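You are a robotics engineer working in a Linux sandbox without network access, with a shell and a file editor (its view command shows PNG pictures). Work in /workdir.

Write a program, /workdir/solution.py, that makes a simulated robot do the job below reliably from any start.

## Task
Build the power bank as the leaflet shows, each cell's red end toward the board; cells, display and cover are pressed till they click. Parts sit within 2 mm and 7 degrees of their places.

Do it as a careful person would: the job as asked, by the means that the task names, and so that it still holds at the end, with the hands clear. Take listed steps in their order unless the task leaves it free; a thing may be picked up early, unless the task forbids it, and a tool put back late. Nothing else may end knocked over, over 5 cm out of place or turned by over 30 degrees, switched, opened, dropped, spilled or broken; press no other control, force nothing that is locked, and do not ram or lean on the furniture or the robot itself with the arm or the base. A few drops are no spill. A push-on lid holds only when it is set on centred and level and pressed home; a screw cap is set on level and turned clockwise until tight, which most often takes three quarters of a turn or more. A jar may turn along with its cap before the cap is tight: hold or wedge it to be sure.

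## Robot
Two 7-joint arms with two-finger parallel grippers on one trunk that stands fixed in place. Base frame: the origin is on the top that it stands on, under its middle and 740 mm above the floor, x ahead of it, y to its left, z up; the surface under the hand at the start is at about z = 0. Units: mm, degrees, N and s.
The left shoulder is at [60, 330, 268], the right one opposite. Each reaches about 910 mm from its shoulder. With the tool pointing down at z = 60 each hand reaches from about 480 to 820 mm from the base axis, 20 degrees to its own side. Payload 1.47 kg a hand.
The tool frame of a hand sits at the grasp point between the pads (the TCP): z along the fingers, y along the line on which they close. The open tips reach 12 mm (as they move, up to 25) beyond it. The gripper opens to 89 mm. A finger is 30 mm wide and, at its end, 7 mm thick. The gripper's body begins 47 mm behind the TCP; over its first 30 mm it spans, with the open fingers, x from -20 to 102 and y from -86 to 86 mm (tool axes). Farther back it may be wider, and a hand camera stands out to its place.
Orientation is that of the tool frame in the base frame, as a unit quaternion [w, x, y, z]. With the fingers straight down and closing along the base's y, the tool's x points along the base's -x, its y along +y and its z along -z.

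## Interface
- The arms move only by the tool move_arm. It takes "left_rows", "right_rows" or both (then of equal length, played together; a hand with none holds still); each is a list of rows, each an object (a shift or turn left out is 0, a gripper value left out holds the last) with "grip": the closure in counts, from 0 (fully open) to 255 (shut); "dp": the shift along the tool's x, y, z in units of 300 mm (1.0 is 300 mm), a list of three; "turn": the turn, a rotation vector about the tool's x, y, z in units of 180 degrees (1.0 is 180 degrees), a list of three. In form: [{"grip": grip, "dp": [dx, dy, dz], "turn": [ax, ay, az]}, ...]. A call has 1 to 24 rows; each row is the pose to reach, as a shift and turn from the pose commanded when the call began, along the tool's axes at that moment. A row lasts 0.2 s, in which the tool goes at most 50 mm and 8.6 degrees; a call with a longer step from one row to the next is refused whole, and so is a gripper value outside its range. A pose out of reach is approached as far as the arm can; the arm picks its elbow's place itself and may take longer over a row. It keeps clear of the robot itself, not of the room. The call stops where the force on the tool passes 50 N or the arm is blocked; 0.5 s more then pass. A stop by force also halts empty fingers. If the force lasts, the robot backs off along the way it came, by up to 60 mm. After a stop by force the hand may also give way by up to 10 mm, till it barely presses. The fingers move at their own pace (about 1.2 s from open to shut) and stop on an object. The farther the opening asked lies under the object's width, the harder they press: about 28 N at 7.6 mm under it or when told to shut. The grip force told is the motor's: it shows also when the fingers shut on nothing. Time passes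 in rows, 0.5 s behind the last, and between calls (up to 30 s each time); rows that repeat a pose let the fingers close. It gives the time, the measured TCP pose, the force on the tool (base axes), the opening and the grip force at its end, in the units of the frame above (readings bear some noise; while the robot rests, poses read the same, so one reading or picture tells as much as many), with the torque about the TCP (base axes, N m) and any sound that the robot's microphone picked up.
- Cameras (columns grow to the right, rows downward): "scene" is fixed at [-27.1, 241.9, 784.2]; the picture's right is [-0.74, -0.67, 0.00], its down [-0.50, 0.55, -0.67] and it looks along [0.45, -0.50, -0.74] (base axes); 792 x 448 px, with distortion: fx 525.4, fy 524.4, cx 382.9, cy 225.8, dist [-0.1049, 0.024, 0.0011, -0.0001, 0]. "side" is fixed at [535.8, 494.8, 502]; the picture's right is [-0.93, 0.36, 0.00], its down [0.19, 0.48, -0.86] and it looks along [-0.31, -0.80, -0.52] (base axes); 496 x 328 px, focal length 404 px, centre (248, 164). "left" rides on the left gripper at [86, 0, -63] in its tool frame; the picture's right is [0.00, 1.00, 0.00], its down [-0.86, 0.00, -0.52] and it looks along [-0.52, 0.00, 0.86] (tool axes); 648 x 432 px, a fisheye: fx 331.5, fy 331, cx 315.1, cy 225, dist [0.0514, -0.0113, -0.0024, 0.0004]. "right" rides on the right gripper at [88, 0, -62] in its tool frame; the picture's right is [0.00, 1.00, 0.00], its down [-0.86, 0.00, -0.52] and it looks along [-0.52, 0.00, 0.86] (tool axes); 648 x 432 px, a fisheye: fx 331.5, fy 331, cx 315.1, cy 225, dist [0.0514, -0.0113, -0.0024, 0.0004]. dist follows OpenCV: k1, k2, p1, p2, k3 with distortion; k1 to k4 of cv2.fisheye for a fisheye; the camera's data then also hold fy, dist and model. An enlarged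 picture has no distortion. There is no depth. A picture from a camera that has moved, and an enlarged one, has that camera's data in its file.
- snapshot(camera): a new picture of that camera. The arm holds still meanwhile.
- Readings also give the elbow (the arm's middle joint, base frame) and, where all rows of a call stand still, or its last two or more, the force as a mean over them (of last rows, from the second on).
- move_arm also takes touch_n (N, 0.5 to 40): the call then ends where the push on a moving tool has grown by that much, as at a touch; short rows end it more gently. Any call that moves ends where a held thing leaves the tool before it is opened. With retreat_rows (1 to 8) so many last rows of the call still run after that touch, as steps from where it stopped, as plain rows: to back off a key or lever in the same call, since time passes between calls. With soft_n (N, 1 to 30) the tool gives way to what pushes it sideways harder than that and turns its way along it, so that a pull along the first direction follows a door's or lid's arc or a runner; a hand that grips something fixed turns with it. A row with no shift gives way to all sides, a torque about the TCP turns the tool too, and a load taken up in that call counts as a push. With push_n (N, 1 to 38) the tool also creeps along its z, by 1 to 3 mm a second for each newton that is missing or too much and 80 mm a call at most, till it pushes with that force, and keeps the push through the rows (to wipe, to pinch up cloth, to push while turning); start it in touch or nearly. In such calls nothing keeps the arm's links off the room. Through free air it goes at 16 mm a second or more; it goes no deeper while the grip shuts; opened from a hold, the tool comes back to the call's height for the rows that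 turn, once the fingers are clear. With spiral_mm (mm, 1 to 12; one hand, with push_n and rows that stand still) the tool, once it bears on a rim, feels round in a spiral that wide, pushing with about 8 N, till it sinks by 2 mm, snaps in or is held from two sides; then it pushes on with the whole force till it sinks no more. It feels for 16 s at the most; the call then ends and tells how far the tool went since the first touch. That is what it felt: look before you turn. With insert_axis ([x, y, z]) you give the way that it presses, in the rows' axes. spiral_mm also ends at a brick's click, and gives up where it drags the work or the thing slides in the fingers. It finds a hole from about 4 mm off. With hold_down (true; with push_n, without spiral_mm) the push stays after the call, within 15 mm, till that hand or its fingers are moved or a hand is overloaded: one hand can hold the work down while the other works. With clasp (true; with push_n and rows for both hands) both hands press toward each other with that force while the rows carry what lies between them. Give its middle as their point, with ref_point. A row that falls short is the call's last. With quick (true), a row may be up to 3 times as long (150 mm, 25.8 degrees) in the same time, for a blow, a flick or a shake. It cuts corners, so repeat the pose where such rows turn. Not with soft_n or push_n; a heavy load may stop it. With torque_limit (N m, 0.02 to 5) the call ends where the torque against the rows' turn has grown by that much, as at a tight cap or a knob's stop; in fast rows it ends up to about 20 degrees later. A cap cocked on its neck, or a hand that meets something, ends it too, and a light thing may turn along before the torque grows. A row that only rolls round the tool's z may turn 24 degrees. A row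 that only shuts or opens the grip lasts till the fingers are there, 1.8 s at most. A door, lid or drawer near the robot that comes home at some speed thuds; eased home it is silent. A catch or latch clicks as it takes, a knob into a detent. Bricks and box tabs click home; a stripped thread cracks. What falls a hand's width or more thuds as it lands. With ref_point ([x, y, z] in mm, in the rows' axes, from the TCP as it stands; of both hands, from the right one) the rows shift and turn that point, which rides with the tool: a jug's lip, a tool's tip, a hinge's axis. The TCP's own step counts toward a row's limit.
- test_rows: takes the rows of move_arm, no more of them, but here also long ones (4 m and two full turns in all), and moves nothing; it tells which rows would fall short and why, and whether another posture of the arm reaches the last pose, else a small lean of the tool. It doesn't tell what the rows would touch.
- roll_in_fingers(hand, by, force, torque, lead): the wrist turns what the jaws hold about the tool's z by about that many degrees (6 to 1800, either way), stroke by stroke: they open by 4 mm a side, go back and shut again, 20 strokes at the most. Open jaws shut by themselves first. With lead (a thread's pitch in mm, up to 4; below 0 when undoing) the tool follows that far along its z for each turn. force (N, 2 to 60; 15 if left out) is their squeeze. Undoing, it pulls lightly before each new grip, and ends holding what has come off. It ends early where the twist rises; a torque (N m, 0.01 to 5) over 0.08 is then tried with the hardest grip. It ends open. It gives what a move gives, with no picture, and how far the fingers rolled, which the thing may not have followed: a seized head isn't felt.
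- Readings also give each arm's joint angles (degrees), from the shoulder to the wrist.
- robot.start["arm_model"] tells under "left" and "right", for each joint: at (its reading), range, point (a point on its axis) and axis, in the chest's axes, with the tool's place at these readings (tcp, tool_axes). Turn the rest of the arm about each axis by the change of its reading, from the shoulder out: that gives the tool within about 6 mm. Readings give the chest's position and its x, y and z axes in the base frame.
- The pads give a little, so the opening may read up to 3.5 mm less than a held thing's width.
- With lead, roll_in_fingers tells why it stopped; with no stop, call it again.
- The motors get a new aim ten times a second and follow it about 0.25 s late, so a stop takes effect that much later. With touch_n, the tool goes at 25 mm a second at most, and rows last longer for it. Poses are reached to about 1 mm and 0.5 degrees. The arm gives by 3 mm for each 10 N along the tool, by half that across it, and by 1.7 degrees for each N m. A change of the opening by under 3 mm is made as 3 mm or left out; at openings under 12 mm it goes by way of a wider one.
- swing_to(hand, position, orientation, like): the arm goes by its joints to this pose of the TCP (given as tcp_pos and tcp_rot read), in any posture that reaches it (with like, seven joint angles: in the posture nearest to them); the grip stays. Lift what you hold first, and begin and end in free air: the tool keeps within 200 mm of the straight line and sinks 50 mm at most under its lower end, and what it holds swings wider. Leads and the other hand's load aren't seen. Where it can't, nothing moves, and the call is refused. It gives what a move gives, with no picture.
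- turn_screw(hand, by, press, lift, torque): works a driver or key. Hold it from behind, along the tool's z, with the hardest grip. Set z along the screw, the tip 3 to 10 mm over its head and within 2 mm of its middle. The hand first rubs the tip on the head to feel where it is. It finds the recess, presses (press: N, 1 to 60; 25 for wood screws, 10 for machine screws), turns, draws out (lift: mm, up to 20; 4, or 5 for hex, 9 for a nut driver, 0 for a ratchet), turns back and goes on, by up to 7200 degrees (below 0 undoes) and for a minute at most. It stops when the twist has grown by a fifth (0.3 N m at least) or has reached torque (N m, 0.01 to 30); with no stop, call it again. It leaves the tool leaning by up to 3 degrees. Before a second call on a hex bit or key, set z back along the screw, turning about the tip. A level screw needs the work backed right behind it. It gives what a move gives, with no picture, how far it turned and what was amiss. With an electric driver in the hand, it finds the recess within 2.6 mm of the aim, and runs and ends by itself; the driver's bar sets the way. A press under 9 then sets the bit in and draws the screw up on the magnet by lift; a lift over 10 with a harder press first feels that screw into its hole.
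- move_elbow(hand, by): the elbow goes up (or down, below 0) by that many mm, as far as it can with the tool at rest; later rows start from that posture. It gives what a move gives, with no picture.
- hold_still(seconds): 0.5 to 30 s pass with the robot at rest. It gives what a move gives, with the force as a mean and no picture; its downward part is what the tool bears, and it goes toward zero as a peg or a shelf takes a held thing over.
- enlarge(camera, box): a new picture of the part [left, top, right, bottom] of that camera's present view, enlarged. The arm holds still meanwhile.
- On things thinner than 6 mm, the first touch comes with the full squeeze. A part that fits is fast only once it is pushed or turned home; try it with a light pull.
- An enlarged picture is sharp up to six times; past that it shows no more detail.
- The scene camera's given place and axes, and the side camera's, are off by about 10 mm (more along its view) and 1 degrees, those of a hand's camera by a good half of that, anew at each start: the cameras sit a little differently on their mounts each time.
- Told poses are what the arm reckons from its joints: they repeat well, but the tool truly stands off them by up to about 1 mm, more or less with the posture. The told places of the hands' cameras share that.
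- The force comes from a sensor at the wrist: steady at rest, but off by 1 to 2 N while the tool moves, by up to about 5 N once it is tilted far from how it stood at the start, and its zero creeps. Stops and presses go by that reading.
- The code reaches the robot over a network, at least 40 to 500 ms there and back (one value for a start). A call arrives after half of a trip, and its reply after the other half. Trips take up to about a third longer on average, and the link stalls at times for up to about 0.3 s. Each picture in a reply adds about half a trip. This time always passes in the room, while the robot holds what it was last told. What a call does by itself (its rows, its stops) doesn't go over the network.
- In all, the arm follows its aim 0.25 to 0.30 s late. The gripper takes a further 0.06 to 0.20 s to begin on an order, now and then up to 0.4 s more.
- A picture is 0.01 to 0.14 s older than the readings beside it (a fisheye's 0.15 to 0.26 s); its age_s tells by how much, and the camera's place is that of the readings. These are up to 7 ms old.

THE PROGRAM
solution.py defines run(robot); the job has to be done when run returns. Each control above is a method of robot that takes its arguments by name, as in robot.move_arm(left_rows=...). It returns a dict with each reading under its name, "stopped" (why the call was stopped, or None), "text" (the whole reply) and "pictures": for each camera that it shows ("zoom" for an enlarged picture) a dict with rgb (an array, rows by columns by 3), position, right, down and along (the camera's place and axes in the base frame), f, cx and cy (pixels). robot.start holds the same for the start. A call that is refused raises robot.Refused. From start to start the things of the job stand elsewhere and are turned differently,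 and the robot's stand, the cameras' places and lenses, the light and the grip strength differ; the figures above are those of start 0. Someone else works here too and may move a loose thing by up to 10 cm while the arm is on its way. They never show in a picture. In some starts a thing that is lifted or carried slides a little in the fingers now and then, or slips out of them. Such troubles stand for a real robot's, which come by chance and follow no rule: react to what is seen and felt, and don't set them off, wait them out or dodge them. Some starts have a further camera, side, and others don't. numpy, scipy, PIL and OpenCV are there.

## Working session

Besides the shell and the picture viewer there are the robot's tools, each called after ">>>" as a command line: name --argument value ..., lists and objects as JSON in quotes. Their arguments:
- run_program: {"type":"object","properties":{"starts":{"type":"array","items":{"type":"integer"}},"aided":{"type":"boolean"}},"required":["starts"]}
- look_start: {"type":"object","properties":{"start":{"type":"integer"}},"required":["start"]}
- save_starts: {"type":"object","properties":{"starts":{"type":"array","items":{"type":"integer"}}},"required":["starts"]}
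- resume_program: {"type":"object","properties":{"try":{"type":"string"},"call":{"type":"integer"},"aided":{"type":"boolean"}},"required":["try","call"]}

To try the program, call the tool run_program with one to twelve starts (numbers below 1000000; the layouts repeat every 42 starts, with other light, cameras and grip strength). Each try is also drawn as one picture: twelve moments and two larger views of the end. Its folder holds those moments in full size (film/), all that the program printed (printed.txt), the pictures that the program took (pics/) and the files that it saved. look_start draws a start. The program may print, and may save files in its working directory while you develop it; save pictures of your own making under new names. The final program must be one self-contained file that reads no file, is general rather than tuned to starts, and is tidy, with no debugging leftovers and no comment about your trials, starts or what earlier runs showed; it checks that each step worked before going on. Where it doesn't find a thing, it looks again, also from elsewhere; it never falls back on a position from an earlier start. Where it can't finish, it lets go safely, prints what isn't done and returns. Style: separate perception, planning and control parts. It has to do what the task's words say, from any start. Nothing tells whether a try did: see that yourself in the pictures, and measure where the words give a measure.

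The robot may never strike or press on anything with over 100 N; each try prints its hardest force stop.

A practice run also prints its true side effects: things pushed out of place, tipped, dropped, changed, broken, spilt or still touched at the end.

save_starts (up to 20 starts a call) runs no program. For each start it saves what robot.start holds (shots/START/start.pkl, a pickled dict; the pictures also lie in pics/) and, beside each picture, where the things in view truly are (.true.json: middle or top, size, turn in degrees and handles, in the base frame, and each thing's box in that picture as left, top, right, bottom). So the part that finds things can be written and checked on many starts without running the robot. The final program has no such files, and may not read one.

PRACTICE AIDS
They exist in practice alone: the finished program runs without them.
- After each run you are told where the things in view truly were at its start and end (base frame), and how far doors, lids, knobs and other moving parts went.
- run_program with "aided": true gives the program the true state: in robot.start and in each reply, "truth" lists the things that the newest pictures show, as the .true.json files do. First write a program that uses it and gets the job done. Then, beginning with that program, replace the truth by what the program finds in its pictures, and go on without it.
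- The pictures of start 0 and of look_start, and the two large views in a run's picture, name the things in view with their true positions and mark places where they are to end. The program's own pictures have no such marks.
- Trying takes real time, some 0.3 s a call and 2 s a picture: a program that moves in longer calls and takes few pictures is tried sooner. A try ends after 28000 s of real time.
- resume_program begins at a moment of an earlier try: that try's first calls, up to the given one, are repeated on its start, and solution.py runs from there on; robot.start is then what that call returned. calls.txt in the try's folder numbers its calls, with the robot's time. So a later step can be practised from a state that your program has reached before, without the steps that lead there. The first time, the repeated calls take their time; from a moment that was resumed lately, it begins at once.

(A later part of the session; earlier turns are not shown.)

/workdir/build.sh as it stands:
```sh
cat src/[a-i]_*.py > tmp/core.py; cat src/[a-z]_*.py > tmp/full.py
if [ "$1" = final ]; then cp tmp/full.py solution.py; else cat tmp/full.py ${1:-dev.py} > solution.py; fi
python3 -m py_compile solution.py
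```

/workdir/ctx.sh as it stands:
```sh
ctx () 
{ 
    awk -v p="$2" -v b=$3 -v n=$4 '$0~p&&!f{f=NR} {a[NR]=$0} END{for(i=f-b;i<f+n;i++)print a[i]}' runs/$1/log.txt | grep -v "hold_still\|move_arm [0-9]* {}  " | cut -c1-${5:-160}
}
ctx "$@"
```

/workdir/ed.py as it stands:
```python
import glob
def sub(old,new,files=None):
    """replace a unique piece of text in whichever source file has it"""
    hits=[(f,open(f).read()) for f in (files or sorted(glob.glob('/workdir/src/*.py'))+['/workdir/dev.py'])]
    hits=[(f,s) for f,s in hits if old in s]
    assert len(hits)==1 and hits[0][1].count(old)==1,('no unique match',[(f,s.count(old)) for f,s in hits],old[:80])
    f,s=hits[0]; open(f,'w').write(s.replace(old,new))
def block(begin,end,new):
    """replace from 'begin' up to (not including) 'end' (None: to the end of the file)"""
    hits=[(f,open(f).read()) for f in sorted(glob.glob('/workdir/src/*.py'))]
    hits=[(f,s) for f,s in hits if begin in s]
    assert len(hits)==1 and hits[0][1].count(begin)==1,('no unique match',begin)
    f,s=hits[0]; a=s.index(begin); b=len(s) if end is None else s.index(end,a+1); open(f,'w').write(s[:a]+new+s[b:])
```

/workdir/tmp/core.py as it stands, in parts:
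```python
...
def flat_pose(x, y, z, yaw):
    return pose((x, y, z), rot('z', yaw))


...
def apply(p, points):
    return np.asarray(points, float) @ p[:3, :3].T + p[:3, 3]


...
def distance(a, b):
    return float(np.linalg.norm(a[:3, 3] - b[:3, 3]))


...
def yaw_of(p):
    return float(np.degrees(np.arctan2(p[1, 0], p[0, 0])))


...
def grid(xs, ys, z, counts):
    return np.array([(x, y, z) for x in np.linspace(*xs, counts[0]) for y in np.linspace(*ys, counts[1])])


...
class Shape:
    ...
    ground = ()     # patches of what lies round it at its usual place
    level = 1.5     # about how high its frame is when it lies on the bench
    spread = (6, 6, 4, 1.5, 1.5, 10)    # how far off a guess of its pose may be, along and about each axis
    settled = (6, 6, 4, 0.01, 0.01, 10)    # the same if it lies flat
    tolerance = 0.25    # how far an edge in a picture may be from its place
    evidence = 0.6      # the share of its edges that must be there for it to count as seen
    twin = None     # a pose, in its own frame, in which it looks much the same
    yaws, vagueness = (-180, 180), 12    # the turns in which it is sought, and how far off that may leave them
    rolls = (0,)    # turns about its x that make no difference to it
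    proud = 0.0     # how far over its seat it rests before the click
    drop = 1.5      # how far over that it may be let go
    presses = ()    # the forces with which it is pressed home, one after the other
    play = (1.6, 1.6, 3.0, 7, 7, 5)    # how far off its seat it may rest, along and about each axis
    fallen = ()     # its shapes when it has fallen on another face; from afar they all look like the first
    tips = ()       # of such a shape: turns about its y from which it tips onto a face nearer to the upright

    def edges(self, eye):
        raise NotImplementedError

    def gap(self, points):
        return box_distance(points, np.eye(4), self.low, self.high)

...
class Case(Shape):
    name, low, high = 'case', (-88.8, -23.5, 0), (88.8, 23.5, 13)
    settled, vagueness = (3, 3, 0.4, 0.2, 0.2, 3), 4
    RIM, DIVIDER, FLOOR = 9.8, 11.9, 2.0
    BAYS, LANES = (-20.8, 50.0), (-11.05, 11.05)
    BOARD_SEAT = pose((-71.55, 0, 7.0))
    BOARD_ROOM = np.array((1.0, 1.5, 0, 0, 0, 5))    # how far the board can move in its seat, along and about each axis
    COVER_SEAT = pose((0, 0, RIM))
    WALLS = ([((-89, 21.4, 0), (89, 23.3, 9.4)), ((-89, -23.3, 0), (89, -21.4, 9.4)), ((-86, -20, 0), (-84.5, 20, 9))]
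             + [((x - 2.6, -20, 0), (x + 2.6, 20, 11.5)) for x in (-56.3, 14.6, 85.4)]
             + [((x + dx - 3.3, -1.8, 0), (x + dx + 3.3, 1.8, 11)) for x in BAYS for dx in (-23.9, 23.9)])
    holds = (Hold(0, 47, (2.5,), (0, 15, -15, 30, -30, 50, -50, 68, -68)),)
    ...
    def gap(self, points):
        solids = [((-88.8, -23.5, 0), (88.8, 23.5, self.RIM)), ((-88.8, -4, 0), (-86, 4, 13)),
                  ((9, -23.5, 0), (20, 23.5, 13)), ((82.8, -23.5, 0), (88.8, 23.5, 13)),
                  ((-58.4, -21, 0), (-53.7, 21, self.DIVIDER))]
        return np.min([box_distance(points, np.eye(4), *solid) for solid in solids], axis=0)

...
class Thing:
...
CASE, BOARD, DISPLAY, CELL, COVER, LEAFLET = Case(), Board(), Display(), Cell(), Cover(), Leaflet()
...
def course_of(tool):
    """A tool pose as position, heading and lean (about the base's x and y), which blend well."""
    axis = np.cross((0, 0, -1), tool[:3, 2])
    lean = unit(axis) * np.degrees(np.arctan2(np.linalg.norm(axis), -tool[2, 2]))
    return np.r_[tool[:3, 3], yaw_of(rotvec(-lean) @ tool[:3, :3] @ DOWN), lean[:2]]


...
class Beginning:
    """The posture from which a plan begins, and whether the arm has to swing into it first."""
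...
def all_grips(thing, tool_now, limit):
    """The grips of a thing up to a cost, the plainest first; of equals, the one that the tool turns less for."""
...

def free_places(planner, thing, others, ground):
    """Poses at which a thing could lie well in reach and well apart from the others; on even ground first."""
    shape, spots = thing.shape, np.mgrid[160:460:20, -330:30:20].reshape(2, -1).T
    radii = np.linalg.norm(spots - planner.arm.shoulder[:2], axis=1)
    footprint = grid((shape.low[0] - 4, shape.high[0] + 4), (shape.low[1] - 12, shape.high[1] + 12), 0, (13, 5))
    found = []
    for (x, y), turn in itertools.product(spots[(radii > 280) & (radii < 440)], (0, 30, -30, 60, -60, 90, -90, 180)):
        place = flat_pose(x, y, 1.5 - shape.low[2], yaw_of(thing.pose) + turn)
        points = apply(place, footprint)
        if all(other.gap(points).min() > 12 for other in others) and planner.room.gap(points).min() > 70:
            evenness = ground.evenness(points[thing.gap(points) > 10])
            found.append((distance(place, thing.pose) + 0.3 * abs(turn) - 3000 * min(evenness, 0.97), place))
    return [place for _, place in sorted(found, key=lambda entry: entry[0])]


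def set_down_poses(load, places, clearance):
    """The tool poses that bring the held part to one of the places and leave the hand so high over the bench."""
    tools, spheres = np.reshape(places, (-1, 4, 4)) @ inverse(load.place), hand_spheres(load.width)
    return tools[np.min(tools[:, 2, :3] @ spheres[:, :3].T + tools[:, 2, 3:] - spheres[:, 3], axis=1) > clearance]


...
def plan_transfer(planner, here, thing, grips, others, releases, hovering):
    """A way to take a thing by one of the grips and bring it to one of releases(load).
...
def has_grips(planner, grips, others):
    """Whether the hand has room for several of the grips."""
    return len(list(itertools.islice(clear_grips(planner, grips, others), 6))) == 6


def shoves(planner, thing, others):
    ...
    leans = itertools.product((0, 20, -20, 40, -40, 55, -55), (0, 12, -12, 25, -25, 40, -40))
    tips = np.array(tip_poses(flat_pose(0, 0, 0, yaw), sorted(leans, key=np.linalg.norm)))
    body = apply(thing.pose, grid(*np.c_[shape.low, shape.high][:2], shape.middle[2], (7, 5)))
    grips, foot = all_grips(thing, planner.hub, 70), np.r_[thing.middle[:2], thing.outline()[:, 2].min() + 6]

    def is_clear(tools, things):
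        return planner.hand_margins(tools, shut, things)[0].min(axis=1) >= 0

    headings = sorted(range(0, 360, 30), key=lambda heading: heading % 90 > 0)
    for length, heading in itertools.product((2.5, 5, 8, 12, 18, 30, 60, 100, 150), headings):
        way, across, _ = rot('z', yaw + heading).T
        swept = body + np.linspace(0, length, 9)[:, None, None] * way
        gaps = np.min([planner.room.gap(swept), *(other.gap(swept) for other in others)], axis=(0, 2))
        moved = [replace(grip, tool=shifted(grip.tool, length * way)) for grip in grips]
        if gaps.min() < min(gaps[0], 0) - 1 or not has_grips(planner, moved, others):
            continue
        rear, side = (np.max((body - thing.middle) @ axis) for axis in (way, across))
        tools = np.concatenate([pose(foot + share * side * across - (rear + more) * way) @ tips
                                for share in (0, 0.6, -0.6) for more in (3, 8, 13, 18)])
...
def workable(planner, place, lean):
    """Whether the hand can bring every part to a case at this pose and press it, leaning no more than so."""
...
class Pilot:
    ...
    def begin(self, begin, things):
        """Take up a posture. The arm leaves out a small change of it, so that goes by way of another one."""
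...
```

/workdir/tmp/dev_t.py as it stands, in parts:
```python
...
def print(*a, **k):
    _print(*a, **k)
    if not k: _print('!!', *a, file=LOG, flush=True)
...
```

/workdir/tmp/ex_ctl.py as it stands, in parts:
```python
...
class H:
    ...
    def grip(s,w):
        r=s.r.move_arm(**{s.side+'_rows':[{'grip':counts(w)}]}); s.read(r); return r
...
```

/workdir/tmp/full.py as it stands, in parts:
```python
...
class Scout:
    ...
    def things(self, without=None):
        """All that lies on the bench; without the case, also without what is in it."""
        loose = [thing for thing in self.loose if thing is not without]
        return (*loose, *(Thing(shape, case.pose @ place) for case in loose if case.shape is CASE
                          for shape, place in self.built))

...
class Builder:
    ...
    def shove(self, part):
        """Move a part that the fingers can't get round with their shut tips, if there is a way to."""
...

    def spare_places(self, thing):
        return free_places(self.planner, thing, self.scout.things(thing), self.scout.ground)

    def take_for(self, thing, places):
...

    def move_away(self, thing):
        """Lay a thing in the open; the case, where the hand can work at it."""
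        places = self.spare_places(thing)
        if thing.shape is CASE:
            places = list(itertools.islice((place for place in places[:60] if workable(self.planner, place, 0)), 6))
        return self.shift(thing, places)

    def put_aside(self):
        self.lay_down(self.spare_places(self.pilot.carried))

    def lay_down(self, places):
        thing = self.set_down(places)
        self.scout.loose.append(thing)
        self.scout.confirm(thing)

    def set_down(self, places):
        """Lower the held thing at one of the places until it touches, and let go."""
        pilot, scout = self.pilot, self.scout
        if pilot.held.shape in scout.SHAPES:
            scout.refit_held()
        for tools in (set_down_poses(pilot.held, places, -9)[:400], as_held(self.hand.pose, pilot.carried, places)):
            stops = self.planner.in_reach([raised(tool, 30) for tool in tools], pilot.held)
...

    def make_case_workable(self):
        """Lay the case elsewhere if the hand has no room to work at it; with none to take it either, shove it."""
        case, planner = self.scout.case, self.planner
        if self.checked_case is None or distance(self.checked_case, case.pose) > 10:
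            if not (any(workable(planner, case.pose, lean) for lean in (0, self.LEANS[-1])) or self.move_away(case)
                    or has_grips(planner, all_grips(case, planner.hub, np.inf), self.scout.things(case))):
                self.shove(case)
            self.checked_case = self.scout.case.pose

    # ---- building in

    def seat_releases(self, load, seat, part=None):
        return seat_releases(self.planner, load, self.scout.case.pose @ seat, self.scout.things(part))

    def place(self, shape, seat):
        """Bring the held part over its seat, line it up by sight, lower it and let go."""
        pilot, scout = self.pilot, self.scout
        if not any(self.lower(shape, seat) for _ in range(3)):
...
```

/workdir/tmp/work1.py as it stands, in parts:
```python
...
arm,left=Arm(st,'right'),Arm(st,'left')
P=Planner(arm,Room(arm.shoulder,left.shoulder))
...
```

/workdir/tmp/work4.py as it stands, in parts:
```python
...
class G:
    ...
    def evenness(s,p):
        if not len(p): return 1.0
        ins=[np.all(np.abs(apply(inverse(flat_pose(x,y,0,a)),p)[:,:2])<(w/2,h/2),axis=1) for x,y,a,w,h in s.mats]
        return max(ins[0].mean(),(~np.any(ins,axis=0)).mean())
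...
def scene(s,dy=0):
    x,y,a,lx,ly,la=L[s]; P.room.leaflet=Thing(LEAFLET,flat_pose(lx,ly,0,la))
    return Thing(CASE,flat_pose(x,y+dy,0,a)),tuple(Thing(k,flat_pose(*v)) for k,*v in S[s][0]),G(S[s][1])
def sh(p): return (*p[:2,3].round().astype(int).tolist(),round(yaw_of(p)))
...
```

```bash
cd /workdir && cat > tmp/e83.py <<'E'
from ed import *
sub('''    rolls = (0,)    # turns about its x that make no difference to it
''','''    rolls = (0,)    # turns about its x that make no difference to it
    shoves = (2.5, 5, 8, 12, 18, 30, 60, 100, 150)    # how far it may be shoved
''')
sub('''    settled, vagueness = (3, 3, 0.4, 0.2, 0.2, 3), 4
''','''    settled, vagueness, shoves = (3, 3, 0.4, 0.2, 0.2, 3), 4, (30, 45)
''')
sub('''    headings = sorted(range(0, 360, 30), key=lambda heading: heading % 90 > 0)
    for length, heading in itertools.product((2.5, 5, 8, 12, 18, 30, 60, 100, 150), headings):
''','''    for length, heading in itertools.product(shape.shoves, sorted(range(0, 360, 30), key=lambda turn: turn % 90 > 0)):
''')
block('''def free_places(planner, thing, others, ground):''','''def set_down_poses(''','''def footprint(shape):
    """Points on the ground that a thing and the fingers round it take up."""
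    return grid((shape.low[0] - 4, shape.high[0] + 4), (shape.low[1] - 12, shape.high[1] + 12), 0, (13, 5))


def in_way(points, things):
    return [thing for thing in things if thing.gap(points).min() <= 12]


def free_places(planner, thing, others, ground, movable=()):
    """Poses at which a thing could lie well in reach and well apart from the others.

    Those on even ground and with few movable things in the way come first."""
    shape, spots = thing.shape, np.mgrid[160:460:20, -330:30:20].reshape(2, -1).T
    radii = np.linalg.norm(spots - planner.arm.shoulder[:2], axis=1)
    area, found = footprint(shape), []
    for (x, y), turn in itertools.product(spots[(radii > 280) & (radii < 440)], (0, 30, -30, 60, -60, 90, -90, 180)):
        place = flat_pose(x, y, 1.5 - shape.low[2], yaw_of(thing.pose) + turn)
        points = apply(place, area)
        if not in_way(points, others) and planner.room.gap(points).min() > 70:
            bare = np.min([other.gap(points) for other in (thing, *movable)], axis=0) > 10
            bother = 200 * len(in_way(points, movable)) - 3000 * min(ground.evenness(points[bare]), 0.97)
            found.append((distance(place, thing.pose) + 0.3 * abs(turn) + bother, place))
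    return [place for _, place in sorted(found, key=lambda entry: entry[0])]


''')
sub('''    def spare_places(self, thing):
        return free_places(self.planner, thing, self.scout.things(thing), self.scout.ground)
''','''    def spare_places(self, thing, *reserved):
        return free_places(self.planner, thing, (*self.scout.things(thing), *reserved), self.scout.ground)
''')
block('''    def move_away(self, thing):''','''    def put_aside(self):''','''    def move_away(self, thing):
        """Lay a thing in the open; tells whether there was a way to."""
        if thing.shape is CASE:
            return self.can_grip(thing) and self.move_case(thing)
        return self.shift(thing, self.spare_places(thing))

    def can_grip(self, thing):
        return has_grips(self.planner, all_grips(thing, self.planner.hub, np.inf), self.scout.things(thing))

    def move_case(self, case):
        """Lay the case where the hand can work at it; what lies there is laid elsewhere first."""
        planner, scout = self.planner, self.scout
        places = free_places(planner, case, (), scout.ground, scout.things(case))[:60]
        for place in itertools.islice((place for place in places if workable(planner, place, 0)), 6):
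            if all(self.shift(thing, self.spare_places(thing, Thing(CASE, place)))
                   for thing in in_way(apply(place, footprint(CASE)), scout.things(case))):
                if self.shift(case, [place]):
                    return True
        return False

''')
block('''    def make_case_workable(self):''','''    # ---- building in''','''    def make_case_workable(self):
        """Lay the case elsewhere if the hand has no room to work at it; with none to take it either, shove it."""
        case = self.scout.case
        if self.checked_case is None or distance(self.checked_case, case.pose) > 10:
            usable = any(workable(self.planner, case.pose, lean) for lean in (0, self.LEANS[-1]))
            stuck = not (usable or self.move_away(case) or self.can_grip(case))
            self.checked_case = self.scout.case.pose
            if stuck:
                self.shove(case)

''')
E
PYTHONPATH=. python3 tmp/e83.py && sh build.sh && cat > tmp/work6.py <<'E'
import sys; sys.path.insert(0,'.'); sys.path.insert(0,'tmp')
from work4 import *
for s,dy in ((41,0),(33,0),(40,14)):
    c,others,g=scene(s,dy); t=time.time(); places=free_places(P,c,(),g,others)[:60]; print(s,round(time.time()-t,1))
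    gr=all_grips(c,P.hub,np.inf)
    for p in itertools.islice((p for p in places if workable(P,p,0)),6):
        bl=in_way(apply(p,footprint(CASE)),others); rest=[o for o in others if o not in bl]
        plan=plan_transfer(P,Beginning(P.hub_postures[0],P.hub),c,gr,rest,lambda load:set_down_poses(load,[p],1.2),False)
        print('  ',sh(p),round(float(g.evenness(apply(p,footprint(CASE)))),2),[b.shape.name for b in bl],plan and (float(plan.grip.cost),plan.begin.swing),[len(free_places(P,b,(c,*[o for o in others if o is not b],Thing(CASE,p)),g)) for b in bl])
c,others,g=scene(40)
for shift,tools in itertools.islice(shoves(P,c,others),3): print(shift.round(1),course_of(tools[0]).round())
E
OMP_NUM_THREADS=1 timeout 550 python3 tmp/work6.py
```

```text
41 0.3
   (180, -70, -97) 0.88 [] None []
   (180, -70, -127) 0.89 ['cell'] (18.0, False) [31]
   (180, -50, -97) 0.82 ['board'] None [21]
   (260, -130, -97) 0.98 ['cell', 'cell', 'cell'] (12.0, True) [68, 56, 60]
   (320, -130, -97) 1.0 ['cover', 'cell', 'cell'] (12.0, True) [0, 76, 80]
   (180, -50, -127) 0.83 ['board'] (18.0, False) [16]
33 0.3
   (180, -70, -104) 0.97 [] (18.0, False) []
   (180, -70, -134) 0.94 [] (18.0, False) []
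   (180, -50, -104) 0.94 [] (18.0, False) []
   (200, -50, -134) 0.92 [] (18.0, False) []
   (200, -70, -134) 0.89 ['cell'] (18.0, False) [24]
   (240, -10, -164) 0.95 ['cell'] (18.0, False) [41]
40 0.6
   (220, -50, -116) 1.0 [] (19.0, True) []
   (200, -50, -116) 1.0 [] (24.0, False) []
   (220, -30, -146) 1.0 [] (19.0, True) []
   (260, -10, -176) 0.97 [] (24.0, False) []
   (240, -10, -176) 0.98 [] (24.0, False) []
   (180, -50, -116) 1.0 [] (24.0, False) []
[-2.5 35.4  0. ] [ 358. -466.   35.  150.  -31.   -6.]
[29.4 19.9  0. ] [ 248. -460.   35. -144.  -21.    9.]
[15.6 31.9  0. ] [ 271. -470.   34.  -86.  -40.   -3.]
```

>>> run_program --starts '[83,125,124,117]'

```text
start 83: the program ran to its end; ended at 563 s after 335 calls; force stops 0; side effects: none; picture: runs/071_start83/film.png
truly, at the start (base frame, mm): power bank case middle [130.0, -161.0, 7.0], turned -67.0 degrees; charger board middle [180.0, 55.0, 14.0], turned -95.0 degrees; purple cell middle [272.0, -52.0, 12.0], turned 83.0 degrees; purple cell middle [258.0, -161.0, 12.0], turned 160.0 degrees; purple cell middle [304.0, -244.0, 12.0], turned -84.0 degrees; purple cell middle [386.0, -262.0, 9.0], turned 169.0 degrees; charge display middle [254.0, 48.0, 14.0], turned -95.0 degrees; power bank cover middle [354.0, -138.0, 10.0], turned -90.0 degrees; power bank leaflet middle [539.0, -106.0, 133.0], turned -91.0 degrees; black work mat middle [304.0, -138.0, 2.0], turned -90.0 degrees; cell mat middle [299.0, -323.0, 4.0], turned -90.0 degrees; small parts mat middle [214.0, 52.0, 5.0], turned -95.0 degrees; scrap tray middle [299.0, 213.0, 11.0], turned -90.0 degrees
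truly, at the end (base frame, mm): power bank case middle [180.0, -67.0, 9.0], turned -127.0 degrees; charger board middle [223.0, -10.0, 14.0], turned -127.0 degrees; purple cell middle [184.0, -44.0, 13.0], turned -127.0 degrees; purple cell middle [202.0, -57.0, 14.0], turned -126.0 degrees; purple cell middle [141.0, -100.0, 12.0], turned -127.0 degrees; purple cell middle [159.0, -114.0, 12.0], turned -127.0 degrees; charge display middle [221.0, -14.0, 19.0], turned -127.0 degrees; power bank cover middle [180.0, -67.0, 19.0], turned -127.0 degrees; black work mat middle [304.0, -138.0, 2.0], turned -90.0 degrees; power bank leaflet middle [539.0, -106.0, 133.0], turned -91.0 degrees; small parts mat middle [214.0, 52.0, 5.0], turned -95.0 degrees; scrap tray middle [299.0, 213.0, 11.0], turned -90.0 degrees; cell mat middle [299.0, -323.0, 4.0], turned -90.0 degrees; orange phone leaflet middle [533.0, 398.0, 133.0], turned -90.0 degrees; phone cover middle [269.0, 398.0, 29.0], turned -90.0 degrees; blue battery middle [329.0, 590.0, 14.0], turned -90.0 degrees
The power bank is built.
calls 335 pictures 80 cpu 56

start 125: the program ran to its end; ended at 606 s after 369 calls; force stops 0; side effects: none; picture: runs/071_start125/film.png
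truly, at the start (base frame, mm): power bank case middle [130.0, -161.0, 7.0], turned -67.0 degrees; charger board middle [180.0, 55.0, 14.0], turned -95.0 degrees; purple cell middle [272.0, -52.0, 12.0], turned 83.0 degrees; purple cell middle [258.0, -161.0, 12.0], turned 160.0 degrees; purple cell middle [304.0, -244.0, 12.0], turned -84.0 degrees; purple cell middle [386.0, -262.0, 9.0], turned 169.0 degrees; charge display middle [254.0, 48.0, 14.0], turned -95.0 degrees; power bank cover middle [354.0, -138.0, 10.0], turned -90.0 degrees; power bank leaflet middle [539.0, -107.0, 133.0], turned -91.0 degrees; cell mat middle [299.0, -323.0, 4.0], turned -90.0 degrees; black work mat middle [304.0, -138.0, 2.0], turned -90.0 degrees; small parts mat middle [214.0, 52.0, 5.0], turned -95.0 degrees; scrap tray middle [299.0, 213.0, 11.0], turned -90.0 degrees
truly, at the end (base frame, mm): power bank case middle [182.0, -67.0, 9.0], turned -128.0 degrees; charger board middle [226.0, -10.0, 14.0], turned -128.0 degrees; purple cell middle [186.0, -44.0, 13.0], turned -128.0 degrees; purple cell middle [203.0, -57.0, 14.0], turned -128.0 degrees; purple cell middle [142.0, -100.0, 12.0], turned -127.0 degrees; purple cell middle [160.0, -114.0, 12.0], turned -128.0 degrees; charge display middle [223.0, -14.0, 19.0], turned -126.0 degrees; power bank cover middle [182.0, -67.0, 19.0], turned -128.0 degrees; black work mat middle [304.0, -138.0, 2.0], turned -90.0 degrees; power bank leaflet middle [539.0, -107.0, 133.0], turned -91.0 degrees; small parts mat middle [214.0, 52.0, 5.0], turned -95.0 degrees; scrap tray middle [299.0, 213.0, 11.0], turned -90.0 degrees; cell mat middle [299.0, -323.0, 4.0], turned -90.0 degrees; orange phone leaflet middle [533.0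, 398.0, 133.0], turned -90.0 degrees
cell: the cell slipped out of the fingers
cell: the cell does not sit in the fingers as it should
The power bank is built.
calls 369 pictures 88 cpu 67

start 124: the program ran to its end; ended at 1484 s after 1047 calls; force stops 0; side effects: none; picture: runs/071_start124/film.png
truly, at the start (base frame, mm): power bank case middle [349.0, -436.0, 7.0], turned -176.0 degrees; charger board middle [318.0, 87.0, 14.0], turned -110.0 degrees; purple cell middle [163.0, -179.0, 9.0], turned 1.0 degrees; purple cell middle [294.0, -89.0, 11.0], turned -19.0 degrees; purple cell middle [259.0, -242.0, 9.0], turned -2.0 degrees; purple cell middle [160.0, -272.0, 9.0], turned -166.0 degrees; charge display middle [387.0, 62.0, 14.0], turned -110.0 degrees; power bank cover middle [466.0, -140.0, 10.0], turned -89.0 degrees; power bank leaflet middle [630.0, -106.0, 133.0], turned -88.0 degrees; black work mat middle [416.0, -141.0, 2.0], turned -89.0 degrees; cell mat middle [399.0, -323.0, 4.0], turned -90.0 degrees; small parts mat middle [350.0, 75.0, 5.0], turned -110.0 degrees; scrap tray middle [399.0, 213.0, 11.0], turned -90.0 degrees
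truly, at the end (base frame, mm): power bank case middle [372.0, -407.0, 7.0], turned 176.0 degrees; charger board middle [443.0, -412.0, 11.0], turned 176.0 degrees; purple cell middle [392.0, -420.0, 11.0], turned 176.0 degrees; purple cell middle [321.0, -415.0, 11.0], turned 176.0 degrees; purple cell middle [394.0, -398.0, 11.0], turned 176.0 degrees; purple cell middle [323.0, -393.0, 11.0], turned 176.0 degrees; charge display middle [439.0, -412.0, 16.0], turned 176.0 degrees; power bank cover middle [372.0, -407.0, 17.0], turned 176.0 degrees; black work mat middle [416.0, -141.0, 2.0], turned -89.0 degrees; small parts mat middle [350.0, 75.0, 5.0], turned -110.0 degrees; power bank leaflet middle [630.0, -106.0, 133.0], turned -88.0 degrees; scrap tray middle [399.0, 213.0, 11.0], turned -90.0 degrees; cell mat middle [399.0, -323.0, 4.0], turned -90.0 degrees; phone cover middle [369.0, 398.0, 29.0], turned -90.0 degrees; blue battery middle [429.0, 590.0, 14.0], turned -90.0 degrees; green parts mat middle [389.0, 590.0, 5.0], turned -90.0 degrees
board: the case was out of reach of a grip and was shoved
display: there is no clear way
display: there is no clear way
display: the display slipped out of the fingers
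display: the display slipped out of the fingers
display: a find does not bear a closer look
cell: the cell slipped out of the fingers
cell: the cell lies askew
The power bank is built.
calls 1047 pictures 673 cpu 601

start 117: the program ran to its end; ended at 395 s after 288 calls; force stops 0; side effects: none; picture: runs/071_start117/film.png
truly, at the start (base frame, mm): power bank case middle [152.0, -207.0, 8.0], turned -164.0 degrees; charger board middle [203.0, 76.0, 14.0], turned -88.0 degrees; purple cell middle [261.0, -65.0, 12.0], turned -134.0 degrees; purple cell middle [238.0, -411.0, 9.0], turned -169.0 degrees; purple cell middle [283.0, -320.0, 12.0], turned 22.0 degrees; purple cell middle [438.0, -434.0, 9.0], turned 132.0 degrees; charge display middle [277.0, 78.0, 14.0], turned -88.0 degrees; power bank cover middle [355.0, -154.0, 10.0], turned -89.0 degrees; power bank leaflet middle [529.0, -86.0, 133.0], turned -92.0 degrees; cell mat middle [299.0, -323.0, 4.0], turned -90.0 degrees; black work mat middle [305.0, -155.0, 2.0], turned -89.0 degrees; small parts mat middle [237.0, 77.0, 5.0], turned -88.0 degrees; scrap tray middle [299.0, 213.0, 11.0], turned -90.0 degrees
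truly, at the end (base frame, mm): power bank case middle [179.0, -69.0, 7.0], turned -103.0 degrees; charger board middle [196.0, 1.0, 11.0], turned -103.0 degrees; purple cell middle [173.0, -46.0, 11.0], turned -103.0 degrees; purple cell middle [157.0, -115.0, 11.0], turned -103.0 degrees; purple cell middle [195.0, -51.0, 11.0], turned -103.0 degrees; purple cell middle [179.0, -120.0, 11.0], turned -104.0 degrees; charge display middle [195.0, -3.0, 16.0], turned -104.0 degrees; power bank cover middle [179.0, -69.0, 17.0], turned -103.0 degrees; power bank leaflet middle [529.0, -86.0, 133.0], turned -92.0 degrees; black work mat middle [305.0, -155.0, 2.0], turned -89.0 degrees; small parts mat middle [237.0, 77.0, 5.0], turned -88.0 degrees; scrap tray middle [299.0, 213.0, 11.0], turned -90.0 degrees; cell mat middle [299.0, -323.0, 4.0], turned -90.0 degrees; orange phone leaflet middle [533.0, 398.0, 133.0], turned -90.0 degrees; phone cover middle [269.0, 398.0, 29.0], turned -90.0 degrees; blue battery middle [329.0, 590.0, 14.0], turned -90.0 degrees
The power bank is built.
calls 288 pictures 76 cpu 40
```

```bash
cd /workdir; grep -nE "^(!!|< plan|> (shift|lay_down|fetch|place)|rests_on)" runs/071_start124/log.txt | cut -c1-140 | sed -n 5,42p; bash ctx.sh 071_start124 "no clear way" 9 2 | cut -c1-175 | head -36
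```

```text
138:> place board
158:rests_on board [ 0.5  0.2 -0.2  0.   0.   0.1] True
160:rests_on board [ 0.5  0.2 -0.2  0.   0.   0.1] True
163:> fetch display
165:< plan 2.2s cost 0 open 35.0 swing True (387.6 61.4 38.5 | -180.0 0.0 -110.1)
176:< plan 0.1s cost 0 open 35.0 swing False (387.3 61.6 38.3 | -180.0 0.0 -110.1)
182:> place display
190:!! display: there is no clear way
198:> place display
205:!! display: there is no clear way
217:> place display
222:!! display: the display slipped out of the fingers
241:> fetch display
243:< plan 0.2s cost 0 open 35.0 swing False (361.7 -255.3 28.1 | -180.0 0.0 -81.9)
249:< plan 0.1s cost 0 open 35.0 swing False (361.6 -255.2 28.2 | -180.0 0.0 -81.9)
255:> place display
258:!! display: the display slipped out of the fingers
7164:!! display: a find does not bear a closer look
13321:rests_on display [ 0.6 -1.8  0.7  0.1 -0.1  1.9] False
13322:> fetch display
13324:< plan 1.0s cost 0 open 35.0 swing False (416.1 -409.1 41.1 | 180.0 -0.0 177.9)
13335:< plan 0.1s cost 0 open 35.0 swing False (416.1 -408.8 41.8 | 180.0 -0.0 176.0)
13341:> place display
13362:rests_on display [-0.2  0.4  1.4  0.   0.   0.2] True
13364:rests_on display [-0.2  0.4  1.4  0.   0.   0.2] True
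13372:> fetch cell
13374:< plan 1.0s cost 6 open 29.4 swing False (259.5 -242.2 31.2 | -180.0 10.0 -1.7)
13382:< plan 0.3s cost 6 open 29.4 swing False (259.8 -242.2 31.6 | -180.0 10.0 -1.7)
13388:> place cell
13425:rests_on cell [ 0.6 -0.4  8.1  0.   0.  -0.1] True
13427:rests_on cell [ 0.6 -0.4  8.1  0.   0.  -0.1] True
13435:> fetch cell
13437:< plan 0.3s None
13439:< plan 3.0s cost 18 open 29.4 swing False (167.0 -179.3 31.8 | -180.0 -30.0 -179.6)
13448:< plan 0.3s cost 15 open 29.4 swing False (188.0 -179.0 31.7 | 180.0 -11.1 -179.5)
13453:!! cell: the cell slipped out of the fingers
13471:> fetch cell
13473:< plan 0.3s None
< fetch 2.4s 
> place display
  fit p36 refit_held display span 0 q 0.87 n 212 (415.7 -411.1 36.1 | -0.2 0.0 175.8) d [-0.2 -0.2 -0.1 -0.2  0.2  0.2]
  fit p36 refit_held display span 2 q 0.87 n 212 (415.7 -411.1 36.1 | -0.2 0.0 175.8) d [-0.2 -0.2 -0.1 -0.2  0.2  0.2]
  fit p36 refit_held display span 2 q 0.87 n 212 (415.7 -411.1 36.1 | -0.2 0.0 175.8) d [-0.2 -0.2 -0.1 -0.2  0.2  0.2]
  fit p37 refit case span 3 q 0.97 n 484 (350.3 -406.1 0.7 | -0.1 -0.1 176.0) d [-0.1 -0.2  0.2 -0.  -0.2  0. ]
!! display: there is no clear way
```

```bash
cd /workdir && sed -n 182,275p runs/071_start124/log.txt | grep -v "fit p.*span 2 " | cut -c1-165 | head -80; grep -nE "^> (sweep|review)" runs/071_start124/log.txt | wc -l; sed -n 13290,13321p runs/071_start124/log.txt | grep -E "q (0\.[6-9]|1\.)|#|snap" | cut -c1-150 | tail
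```

```text
> place display
  #130 move_arm 10 {}  [ 339.6 -176.7   63.6] w 24.1 F [0.  0.  0.1]   [ 145   24 -110  157   39   37  151] 
  #131 move_arm 9 {}  [ 415.5 -411.7   64.9] w 24.1 F [0.7 0.9 0. ]   [  98    5 -110  150    9   32  165] 
  #132 hold_still 0 {}  [ 415.4 -411.3   64.6] w 24.1 F [0.  0.3 0. ]    
  fit p36 refit_held display span 0 q 0.87 n 212 (415.7 -411.1 36.1 | -0.2 0.0 175.8) d [-0.2 -0.2 -0.1 -0.2  0.2  0.2]
  fit p37 refit case span 3 q 0.97 n 484 (350.3 -406.1 0.7 | -0.1 -0.1 176.0) d [-0.1 -0.2  0.2 -0.  -0.2  0. ]
!! display: there is no clear way
  #135 move_arm 3 {}  [ 414.6 -411.1   85.8] w 24.1 F [ 0.2 -0.3 -0.4]    
> review
  #136 move_arm 5 {}  [ 403.1 -418.   112.5] w 24.1 F [ 0.  -0.3 -0.9]    
  #137 hold_still 0 {}  [ 403.1 -417.9  112.7] w 24.1 F [ 0.  -0.1 -0.4]    
  fit p38 refit case span 3 q 0.86 n 602 (350.0 -406.3 0.6 | -0.1 -0.2 176.0) d [ 0.3  0.2 -0.1  0.  -0.   0. ]
  fit p38 refit case span 3 q 0.86 n 602 (350.0 -406.3 0.6 | 0.0 -0.2 176.0) d [ 0.3  0.2 -0.1  0.1 -0.   0. ]
< review 0.5s 
> place display
  #139 move_arm 5 {}  [ 416.4 -410.8   63.9] w 24.1 F [ 0.2  0.1 -0.4]    
  #140 hold_still 0 {}  [ 416.2 -411.    63.9] w 24.1 F [ 0.3  0.2 -0.1]    
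  fit p39 refit_held display span 0 q 0.86 n 212 (416.2 -411.0 35.6 | 0.1 -0.2 176.2) d [ 0.2  0.1  0.2 -0.1 -0.2 -0.1]
  fit p40 refit case span 3 q 0.97 n 477 (350.3 -406.0 0.7 | -0.1 -0.2 176.0) d [-0.3 -0.3  0.1 -0.  -0.  -0. ]
!! display: there is no clear way
  #143 move_arm 3 {}  [ 415.9 -412.1   86. ] w 24.1 F [ 0.2  0.  -0.2]    
> review
  #144 move_arm 10 {}  [ 430.7 -328.    97.4] w 24.1 F [ 0.4  0.3 -0.5]   [ 121   11 -120  147   15   40  106] 
  #145 move_arm 10 {}  [ 445.5 -244.8  109.4] w 24.1 F [ 0.1 -0.2 -0.1]   [ 132    7 -119  142    9   42   54] 
  #146 move_arm 10 {}  [ 438.  -275.5  112.3] w 24.1 F [0.2 0.3 0.2]   [ 140    9 -132  145   10   42  -19] 
  #147 move_arm 10 {}  [ 417.3 -352.3  112.5] w 24.1 F [ 0.3  0.  -0.3]   [ 143   13 -146  149   11   42  -98] 
  #148 move_arm 6 {}  [ 407.5 -399.8  112.3] w 24.1 F [ 0.3  0.  -0.2]    
  #149 hold_still 0 {}  [ 407.7 -399.5  112.4] w 24.1 F [ 0.5 -0.3 -0.3]    
  fit p41 refit case span 3 q 0.95 n 606 (350.2 -405.9 0.9 | -0.1 -0.2 175.9) d [ 0.1 -0.   0.2 -0.   0.1 -0. ]
  fit p41 refit case span 3 q 0.95 n 606 (350.2 -405.9 0.9 | -0.2 -0.1 175.9) d [ 0.1 -0.   0.2 -0.1  0.1 -0. ]
< review 0.9s 
> place display
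  #151 move_arm 10 {}  [ 373.1 -291.6  112.3] w 24.1 F [ 0.1 -0.6 -0.5]   [ 142   27 -133  156   27   47  -73] 
  #152 move_arm 10 {}  [ 340.6 -181.8  112.3] w 24.1 F [ 0.3 -0.1 -0.6]   [ 143   44 -114  154   48   58    0] 
  #153 move_arm 10 {}  [ 356.4 -230.2   98.3] w 24.1 F [ 0.3  0.  -0.4]   [ 128   52 -108  154   57   63   52] 
  #154 move_arm 10 {}  [ 374.3 -283.1   86.9] w 15.6 F [ 0.1 -0.4 -0.1]  stopped in row 5 (right hand): the held thing left the tool; [ 114   53 -104  153   60   64 
!! display: the display slipped out of the fingers
> review
  #155 move_arm 1 {} grip 0 [ 374.4 -282.8   86.8] w 88.8 F [ 0.1  0.1 -0.3]    
  #156 move_arm 2 {}  [ 372.7 -297.4  112.5] w 88.8 F [ 0.2 -0.3 -0.3]    
> sweep
  #157 hold_still 0 {}  [ 372.7 -297.5  112.3] w 88.8 F [ 0.2 -0.2  0. ]    
  snapshot p42 (372.7 -297.5 112.3 | 179.9 -0.1 -96.6)
  fit p44 examine display span 8 q 0.42 n 212 (379.3 -252.8 0.2 | 0.0 0.0 97.9) d [ 3.5 -1.1 -6.8  0.   0.  -2.1]
  fit p44 examine display span 8 q 0.44 n 212 (379.2 -253.0 0.3 | 1.1 0.2 98.2) d [ 3.4 -0.9 -6.7  1.1  0.1 -1.8]
  fit p44 examine display span 12 q 0.42 n 212 (379.3 -252.8 0.2 | 0.0 0.0 97.9) d [ 3.5 -1.1 -6.8  0.   0.  -2.1]
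  fit p44 examine display span 12 q 0.44 n 212 (379.2 -253.0 0.3 | 1.1 0.2 98.2) d [ 3.4 -0.9 -6.7  1.1  0.1 -1.8]
  fit p44 examine display span 8 q 1.00 n 212 (361.7 -255.3 0.3 | 0.0 0.0 -81.9) d [-4.1  1.2 -6.7  0.   0.  -1.9]
< sweep 0.5s leaflet 0.78 (632.8 -105.1 0.0 | 0.0 0.0 -89.2)
  fit p45 refit case span 3 q 0.73 n 307 (350.2 -405.8 0.6 | -0.1 -0.1 176.0) d [ 0.  -0.1 -0.3  0.   0.   0. ]
  fit p45 refit case span 3 q 0.73 n 307 (350.2 -405.8 0.6 | 0.1 -0.1 176.0) d [ 0.  -0.1 -0.3  0.2  0.1  0. ]
  fit p45 refit case span 12 q 0.73 n 307 (350.2 -405.8 0.6 | -0.1 -0.1 176.0) d [ 0.  -0.1 -0.3  0.   0.   0. ]
  fit p45 refit case span 12 q 0.73 n 307 (350.2 -405.8 0.6 | 0.1 -0.1 176.0) d [ 0.  -0.1 -0.3  0.2  0.1  0. ]
  fit p46 refit display span 3 q 1.00 n 212 (361.7 -255.3 0.2 | 0.0 0.0 -81.9) d [-0.1  0.  -0.1  0.   0.  -0. ]
< review 1.4s 
> fetch display
> plan display(361.7 -255.3 0.2 | 0.0 0.0 -81.9)
< plan 0.2s cost 0 open 35.0 swing False (361.7 -255.3 28.1 | -180.0 0.0 -81.9)
  #163 move_arm 1 {} grip 155 [ 372.7 -297.5  112.2] w 34.8 F [ 0.1 -0.3 -0.1]    
  #164 move_arm 3 {}  [ 360.9 -254.9   83.3] w 34.8 F [-0.2 -0.3 -0.5]    
  #165 hold_still 0 {}  [ 361.2 -254.8   83.7] w 34.8 F [ 0.1 -0.2  0.1]    
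  fit p47 refit display span 3 q 1.00 n 212 (361.6 -255.2 0.3 | 0.0 0.0 -81.9) d [-0.1 -0.1  0.1 -0.   0.   0. ]
> plan display(361.6 -255.2 0.3 | 0.0 0.0 -81.9)
< plan 0.1s cost 0 open 35.0 swing False (361.6 -255.2 28.2 | -180.0 0.0 -81.9)
  #167 move_arm 4 {}  [ 361.5 -255.3   49.5] w 34.8 F [ 0.2 -0.2 -0.4]    
  #168 move_arm 9 {'touch_n': 4.0}  [ 362.2 -255.4   29. ] w 34.8 F [ 0.4 -0.4  0.1]   [113  47 -89 155  69  51  48] 
  #169 move_arm 1 {} grip 212 [ 362.1 -255.4   29. ] w 24.1 F [ 0.3 -0.2  0. ]    
  #170 move_arm 3 {}  [ 361.8 -255.5   51.2] w 24.1 F [ 0.4 -0.2 -0.2]    
< fetch 0.4s 
> place display
  #171 move_arm 10 {}  [ 395.  -348.7   62.1] w 24.1 F [ 0.2 -0.1 -0.3]   [ 95  54 -95 150  66  61  93] 
  #172 move_arm 6 {}  [ 415.6 -410.6   64.5] w 14.8 F [ 0.4 -0.1 -0.1]  stopped in row 6 (right hand): the held thing left the tool;  
!! display: the display slipped out of the fingers
  #173 move_arm 5 {}  [ 416.  -410.6   99.6] w 14.8 F [ 0.  -0.1 -0.1]    
> review
  #174 move_arm 10 {}  [ 390.8 -301.4   99.2] w 14.8 F [ 0.3 -0.2 -0.3]   [ 109   52 -104  150   58   64   76] 
  #175 move_arm 10 {}  [ 367.  -192.1  100.7] w 14.8 F [ 0.6 -0.5 -0.2]   [ 130   45 -105  150   53   59   29] 
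  #176 move_arm 10 {}  [343.4 -82.4 100.5] w 14.8 F [ 0.5 -0.5 -0.4]   [140  32 -99 144  43  51 -16] 
  #177 move_arm 3 {}  [335.1 -50.4 100.3] w 14.8 F [ 0.2 -0.1 -0.4]    
  #178 move_arm 1 {} grip 0 [335.  -50.1 100.3] w 88.8 F [ 0.3  0.  -0.3]    
41
  fit p621 examine display span 8 q 1.00 n 169 (416.2 -409.1 12.5 | -0.0 -0.0 177.2) d [ 0.3  1.7 -1.5 -0.  -0.   7.2]
  fit p622 examine display span 8 q 1.00 n 212 (416.5 -408.7 14.4 | -0.0 0.0 177.2) d [ 0.8  1.7  0.4 -0.   0.  -2.8]
  #815 move_arm 7 {}  [ 428.7 -403.2  112. ] w 88.8 F [ 1.   0.3 -0.2]    
  #816 hold_still 0 {}  [ 428.5 -403.4  112.4] w 88.8 F [ 1.4 -0.1 -0.3]    
  fit p623 refit case span 3 q 0.79 n 476 (350.5 -406.0 0.5 | -0.1 0.1 175.9) d [-0.3 -0.   0.1  0.   0.1  0. ]
  fit p623 refit case span 3 q 0.79 n 476 (350.5 -406.0 0.6 | 0.0 0.1 175.9) d [-0.4 -0.1  0.2  0.1  0.1  0. ]
  fit p624 refit display span 3 q 1.00 n 169 (416.1 -409.1 13.2 | -0.0 -0.0 177.9) d [ 0.3  0.4 -1.2 -0.  -0.   0.7]
```

```bash
cd /workdir && sed -n 262,420p runs/071_start124/log.txt | grep -E "snapshot|^[<>]|examine|refit" | grep -v "span 12" | cut -c1-135 | awk '{k=$2 $3 $4; if (k!=p) print; p=k}' | head -24; grep -n "fit p.* display" runs/071_start124/log.txt | awk -F'[(|]' '{split($2,a," "); if (a[1]>400 && a[1]<432 && a[2]>-425 && a[2]<-395) print}' | cut -c1-130 | awk '{k=$3; if (k!=p) print; p=k}' | sed -n 3,22p; ls runs/071_start124/pics | sed -n 97,108p
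```

```text
> sweep
  snapshot p48 (423.4 -397.9 112.4 | 179.8 -0.1 57.0)
  fit p50 examine display span 8 q 1.00 n 169 (416.0 -409.6 12.3 | -0.0 -0.0 177.4) d [-0.5  1.9 -1.7 -0.  -0.   7.4]
  fit p51 examine display span 8 q 0.18 n 212 (420.3 -410.6 14.1 | 0.0 0.0 129.6) d [1.8 0.7 0.1 0.  0.  9.6]
  fit p52 examine display span 8 q 0.25 n 210 (415.3 -389.8 11.7 | 0.0 -0.0 90.6) d [ 1.5  1.9 -2.3  0.  -0.   0.6]
  fit p53 examine display span 8 q 0.33 n 181 (415.2 -427.1 12.6 | 0.0 0.0 -3.1) d [ 0.9 -2.5 -1.4  0.   0.   6.9]
  fit p54 examine display span 8 q 0.04 n 114 (383.2 -292.1 1.2 | 0.0 -0.0 -32.8) d [-3.4 -0.4 -0.3  0.  -0.   7.2]
  fit p55 examine display span 8 q 0.13 n 99 (420.6 -288.1 0.7 | 0.0 -0.0 74.9) d [ 1.9  0.4 -0.8  0.   0.  14.9]
  fit p56 examine display span 8 q 0.40 n 86 (456.4 -358.8 10.1 | -0.0 -0.0 90.0) d [ 0.1 -2.5  8.6  0.  -0.  20. ]
  fit p57 examine display span 8 q 0.35 n 86 (424.0 -296.2 -0.7 | -0.0 0.0 -90.0) d [ -4.1  -1.3  -2.2  -0.    0.  -10. ]
271:  fit p50 examine display span 8 q 1.00 n 169 (416.0 -409.6 12.3 | -0.0 -0.0 177.4) d [-0.5  1.9 -1.7 -0.  -0.   7.4]
272:  fit p51 examine display span 8 q 0.18 n 212 (420.3 -410.6 14.1 | 0.0 0.0 129.6) d [1.8 0.7 0.1 0.  0.  9.6]
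285:  fit p52 fit_lying display span 4 q 0.57 n 182 (414.3 -396.1 7.7 | -9.3 12.2 89.4) d [ -3.9  -2.    3.4 -16.5   4.7   4.9]
294:  fit p53 examine display span 12 q 0.40 n 212 (416.3 -413.6 13.8 | -0.0 0.0 -2.7) d [-0.4 11.  -0.2 -0.   0.   7.3]
433:  fit p58 examine display span 8 q 0.40 n 90 (420.6 -399.2 6.6 | -0.0 -0.0 -94.1) d [ 4.5 -2.9 -7.4 -0.  -0.  -4.1]
477:  fit p59 examine display span 8 q 0.40 n 43 (420.5 -399.2 6.3 | 0.0 0.0 85.9) d [-4.9  2.1 -7.7  0.   0.   5.9]
521:  fit p60 examine display span 8 q 0.00 n 19 (408.8 -415.0 1.6 | -0.0 0.0 -34.6) d [  3.8  -8.2   0.1  -0.    0.  -14.6]
557:  fit p61 examine display span 8 q 0.00 n 7 (415.0 -405.7 1.5 | 0.0 0.0 -79.5) d [ 4.   6.   0.   0.   0.  -9.5]
593:  fit p62 examine display span 8 q 1.00 n 169 (415.9 -409.6 12.1 | -0.0 -0.0 177.4) d [ 0.4  2.2 -1.9 -0.  -0.  -2.6]
594:  fit p63 examine display span 8 q 0.16 n 171 (419.9 -411.1 13.3 | -0.0 0.0 130.3) d [ 1.5  1.3 -0.7 -0.   0.  10.3]
604:  fit p64 examine display span 8 q 0.18 n 212 (412.2 -409.7 14.4 | 0.0 -0.0 -139.1) d [-2.2  2.2  0.4  0.  -0.  -9.1]
606:  fit p65 examine display span 8 q 0.40 n 212 (416.3 -413.6 13.7 | -0.0 0.0 -2.7) d [-0.1  9.1 -0.3 -0.   0.   7.3]
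707:  fit p70 examine display span 8 q 0.40 n 71 (421.7 -402.0 8.0 | -0.0 -0.0 -90.2) d [ 7.2 -1.7 -6.  -0.  -0.  -0.2]
751:  fit p71 examine display span 8 q 0.00 n 0 (417.6 -404.9 1.5 | 0.0 0.0 -79.5) d [ 6.   8.   0.   0.   0.  -9.5]
783:  fit p72 examine display span 8 q 0.00 n 18 (408.9 -415.2 1.6 | -0.0 0.0 -35.8) d [  4.   -8.3   0.1  -0.    0.  -15.8]
819:  fit p73 examine display span 8 q 0.40 n 99 (420.7 -399.0 6.9 | 0.0 0.0 85.9) d [-4.7  2.  -7.1  0.   0.   5.9]
1837:  fit p105 fit_lying display span 4 q 0.54 n 78 (419.7 -395.9 -3.5 | 5.7 -1.9 -86.3) d [11.2  6.5 -6.3  2.2 -1.7  3.6]
2764:  fit p162 examine display span 8 q 0.91 n 169 (416.7 -410.0 12.0 | -0.0 0.0 176.4) d [ 3.2  1.2  0.  -0.  -0.  16.4]
2766:  fit p163 examine display span 8 q 0.91 n 169 (416.6 -409.6 12.4 | -0.0 0.0 176.4) d [ -0.5   3.9  -1.6  -0.    0.  -33.6]
2786:  fit p165 examine display span 8 q 0.26 n 212 (421.7 -415.6 14.6 | 0.0 -0.0 93.7) d [ -0.9   4.3   2.6   0.   -0.  -16.3]
1085_zoom.json
1085_zoom.png
1094_zoom.json
1094_zoom.png
1095_zoom.json
1095_zoom.png
1098_zoom.json
1098_zoom.png
1104_zoom.json
1104_zoom.png
112_zoom.json
112_zoom.png
```

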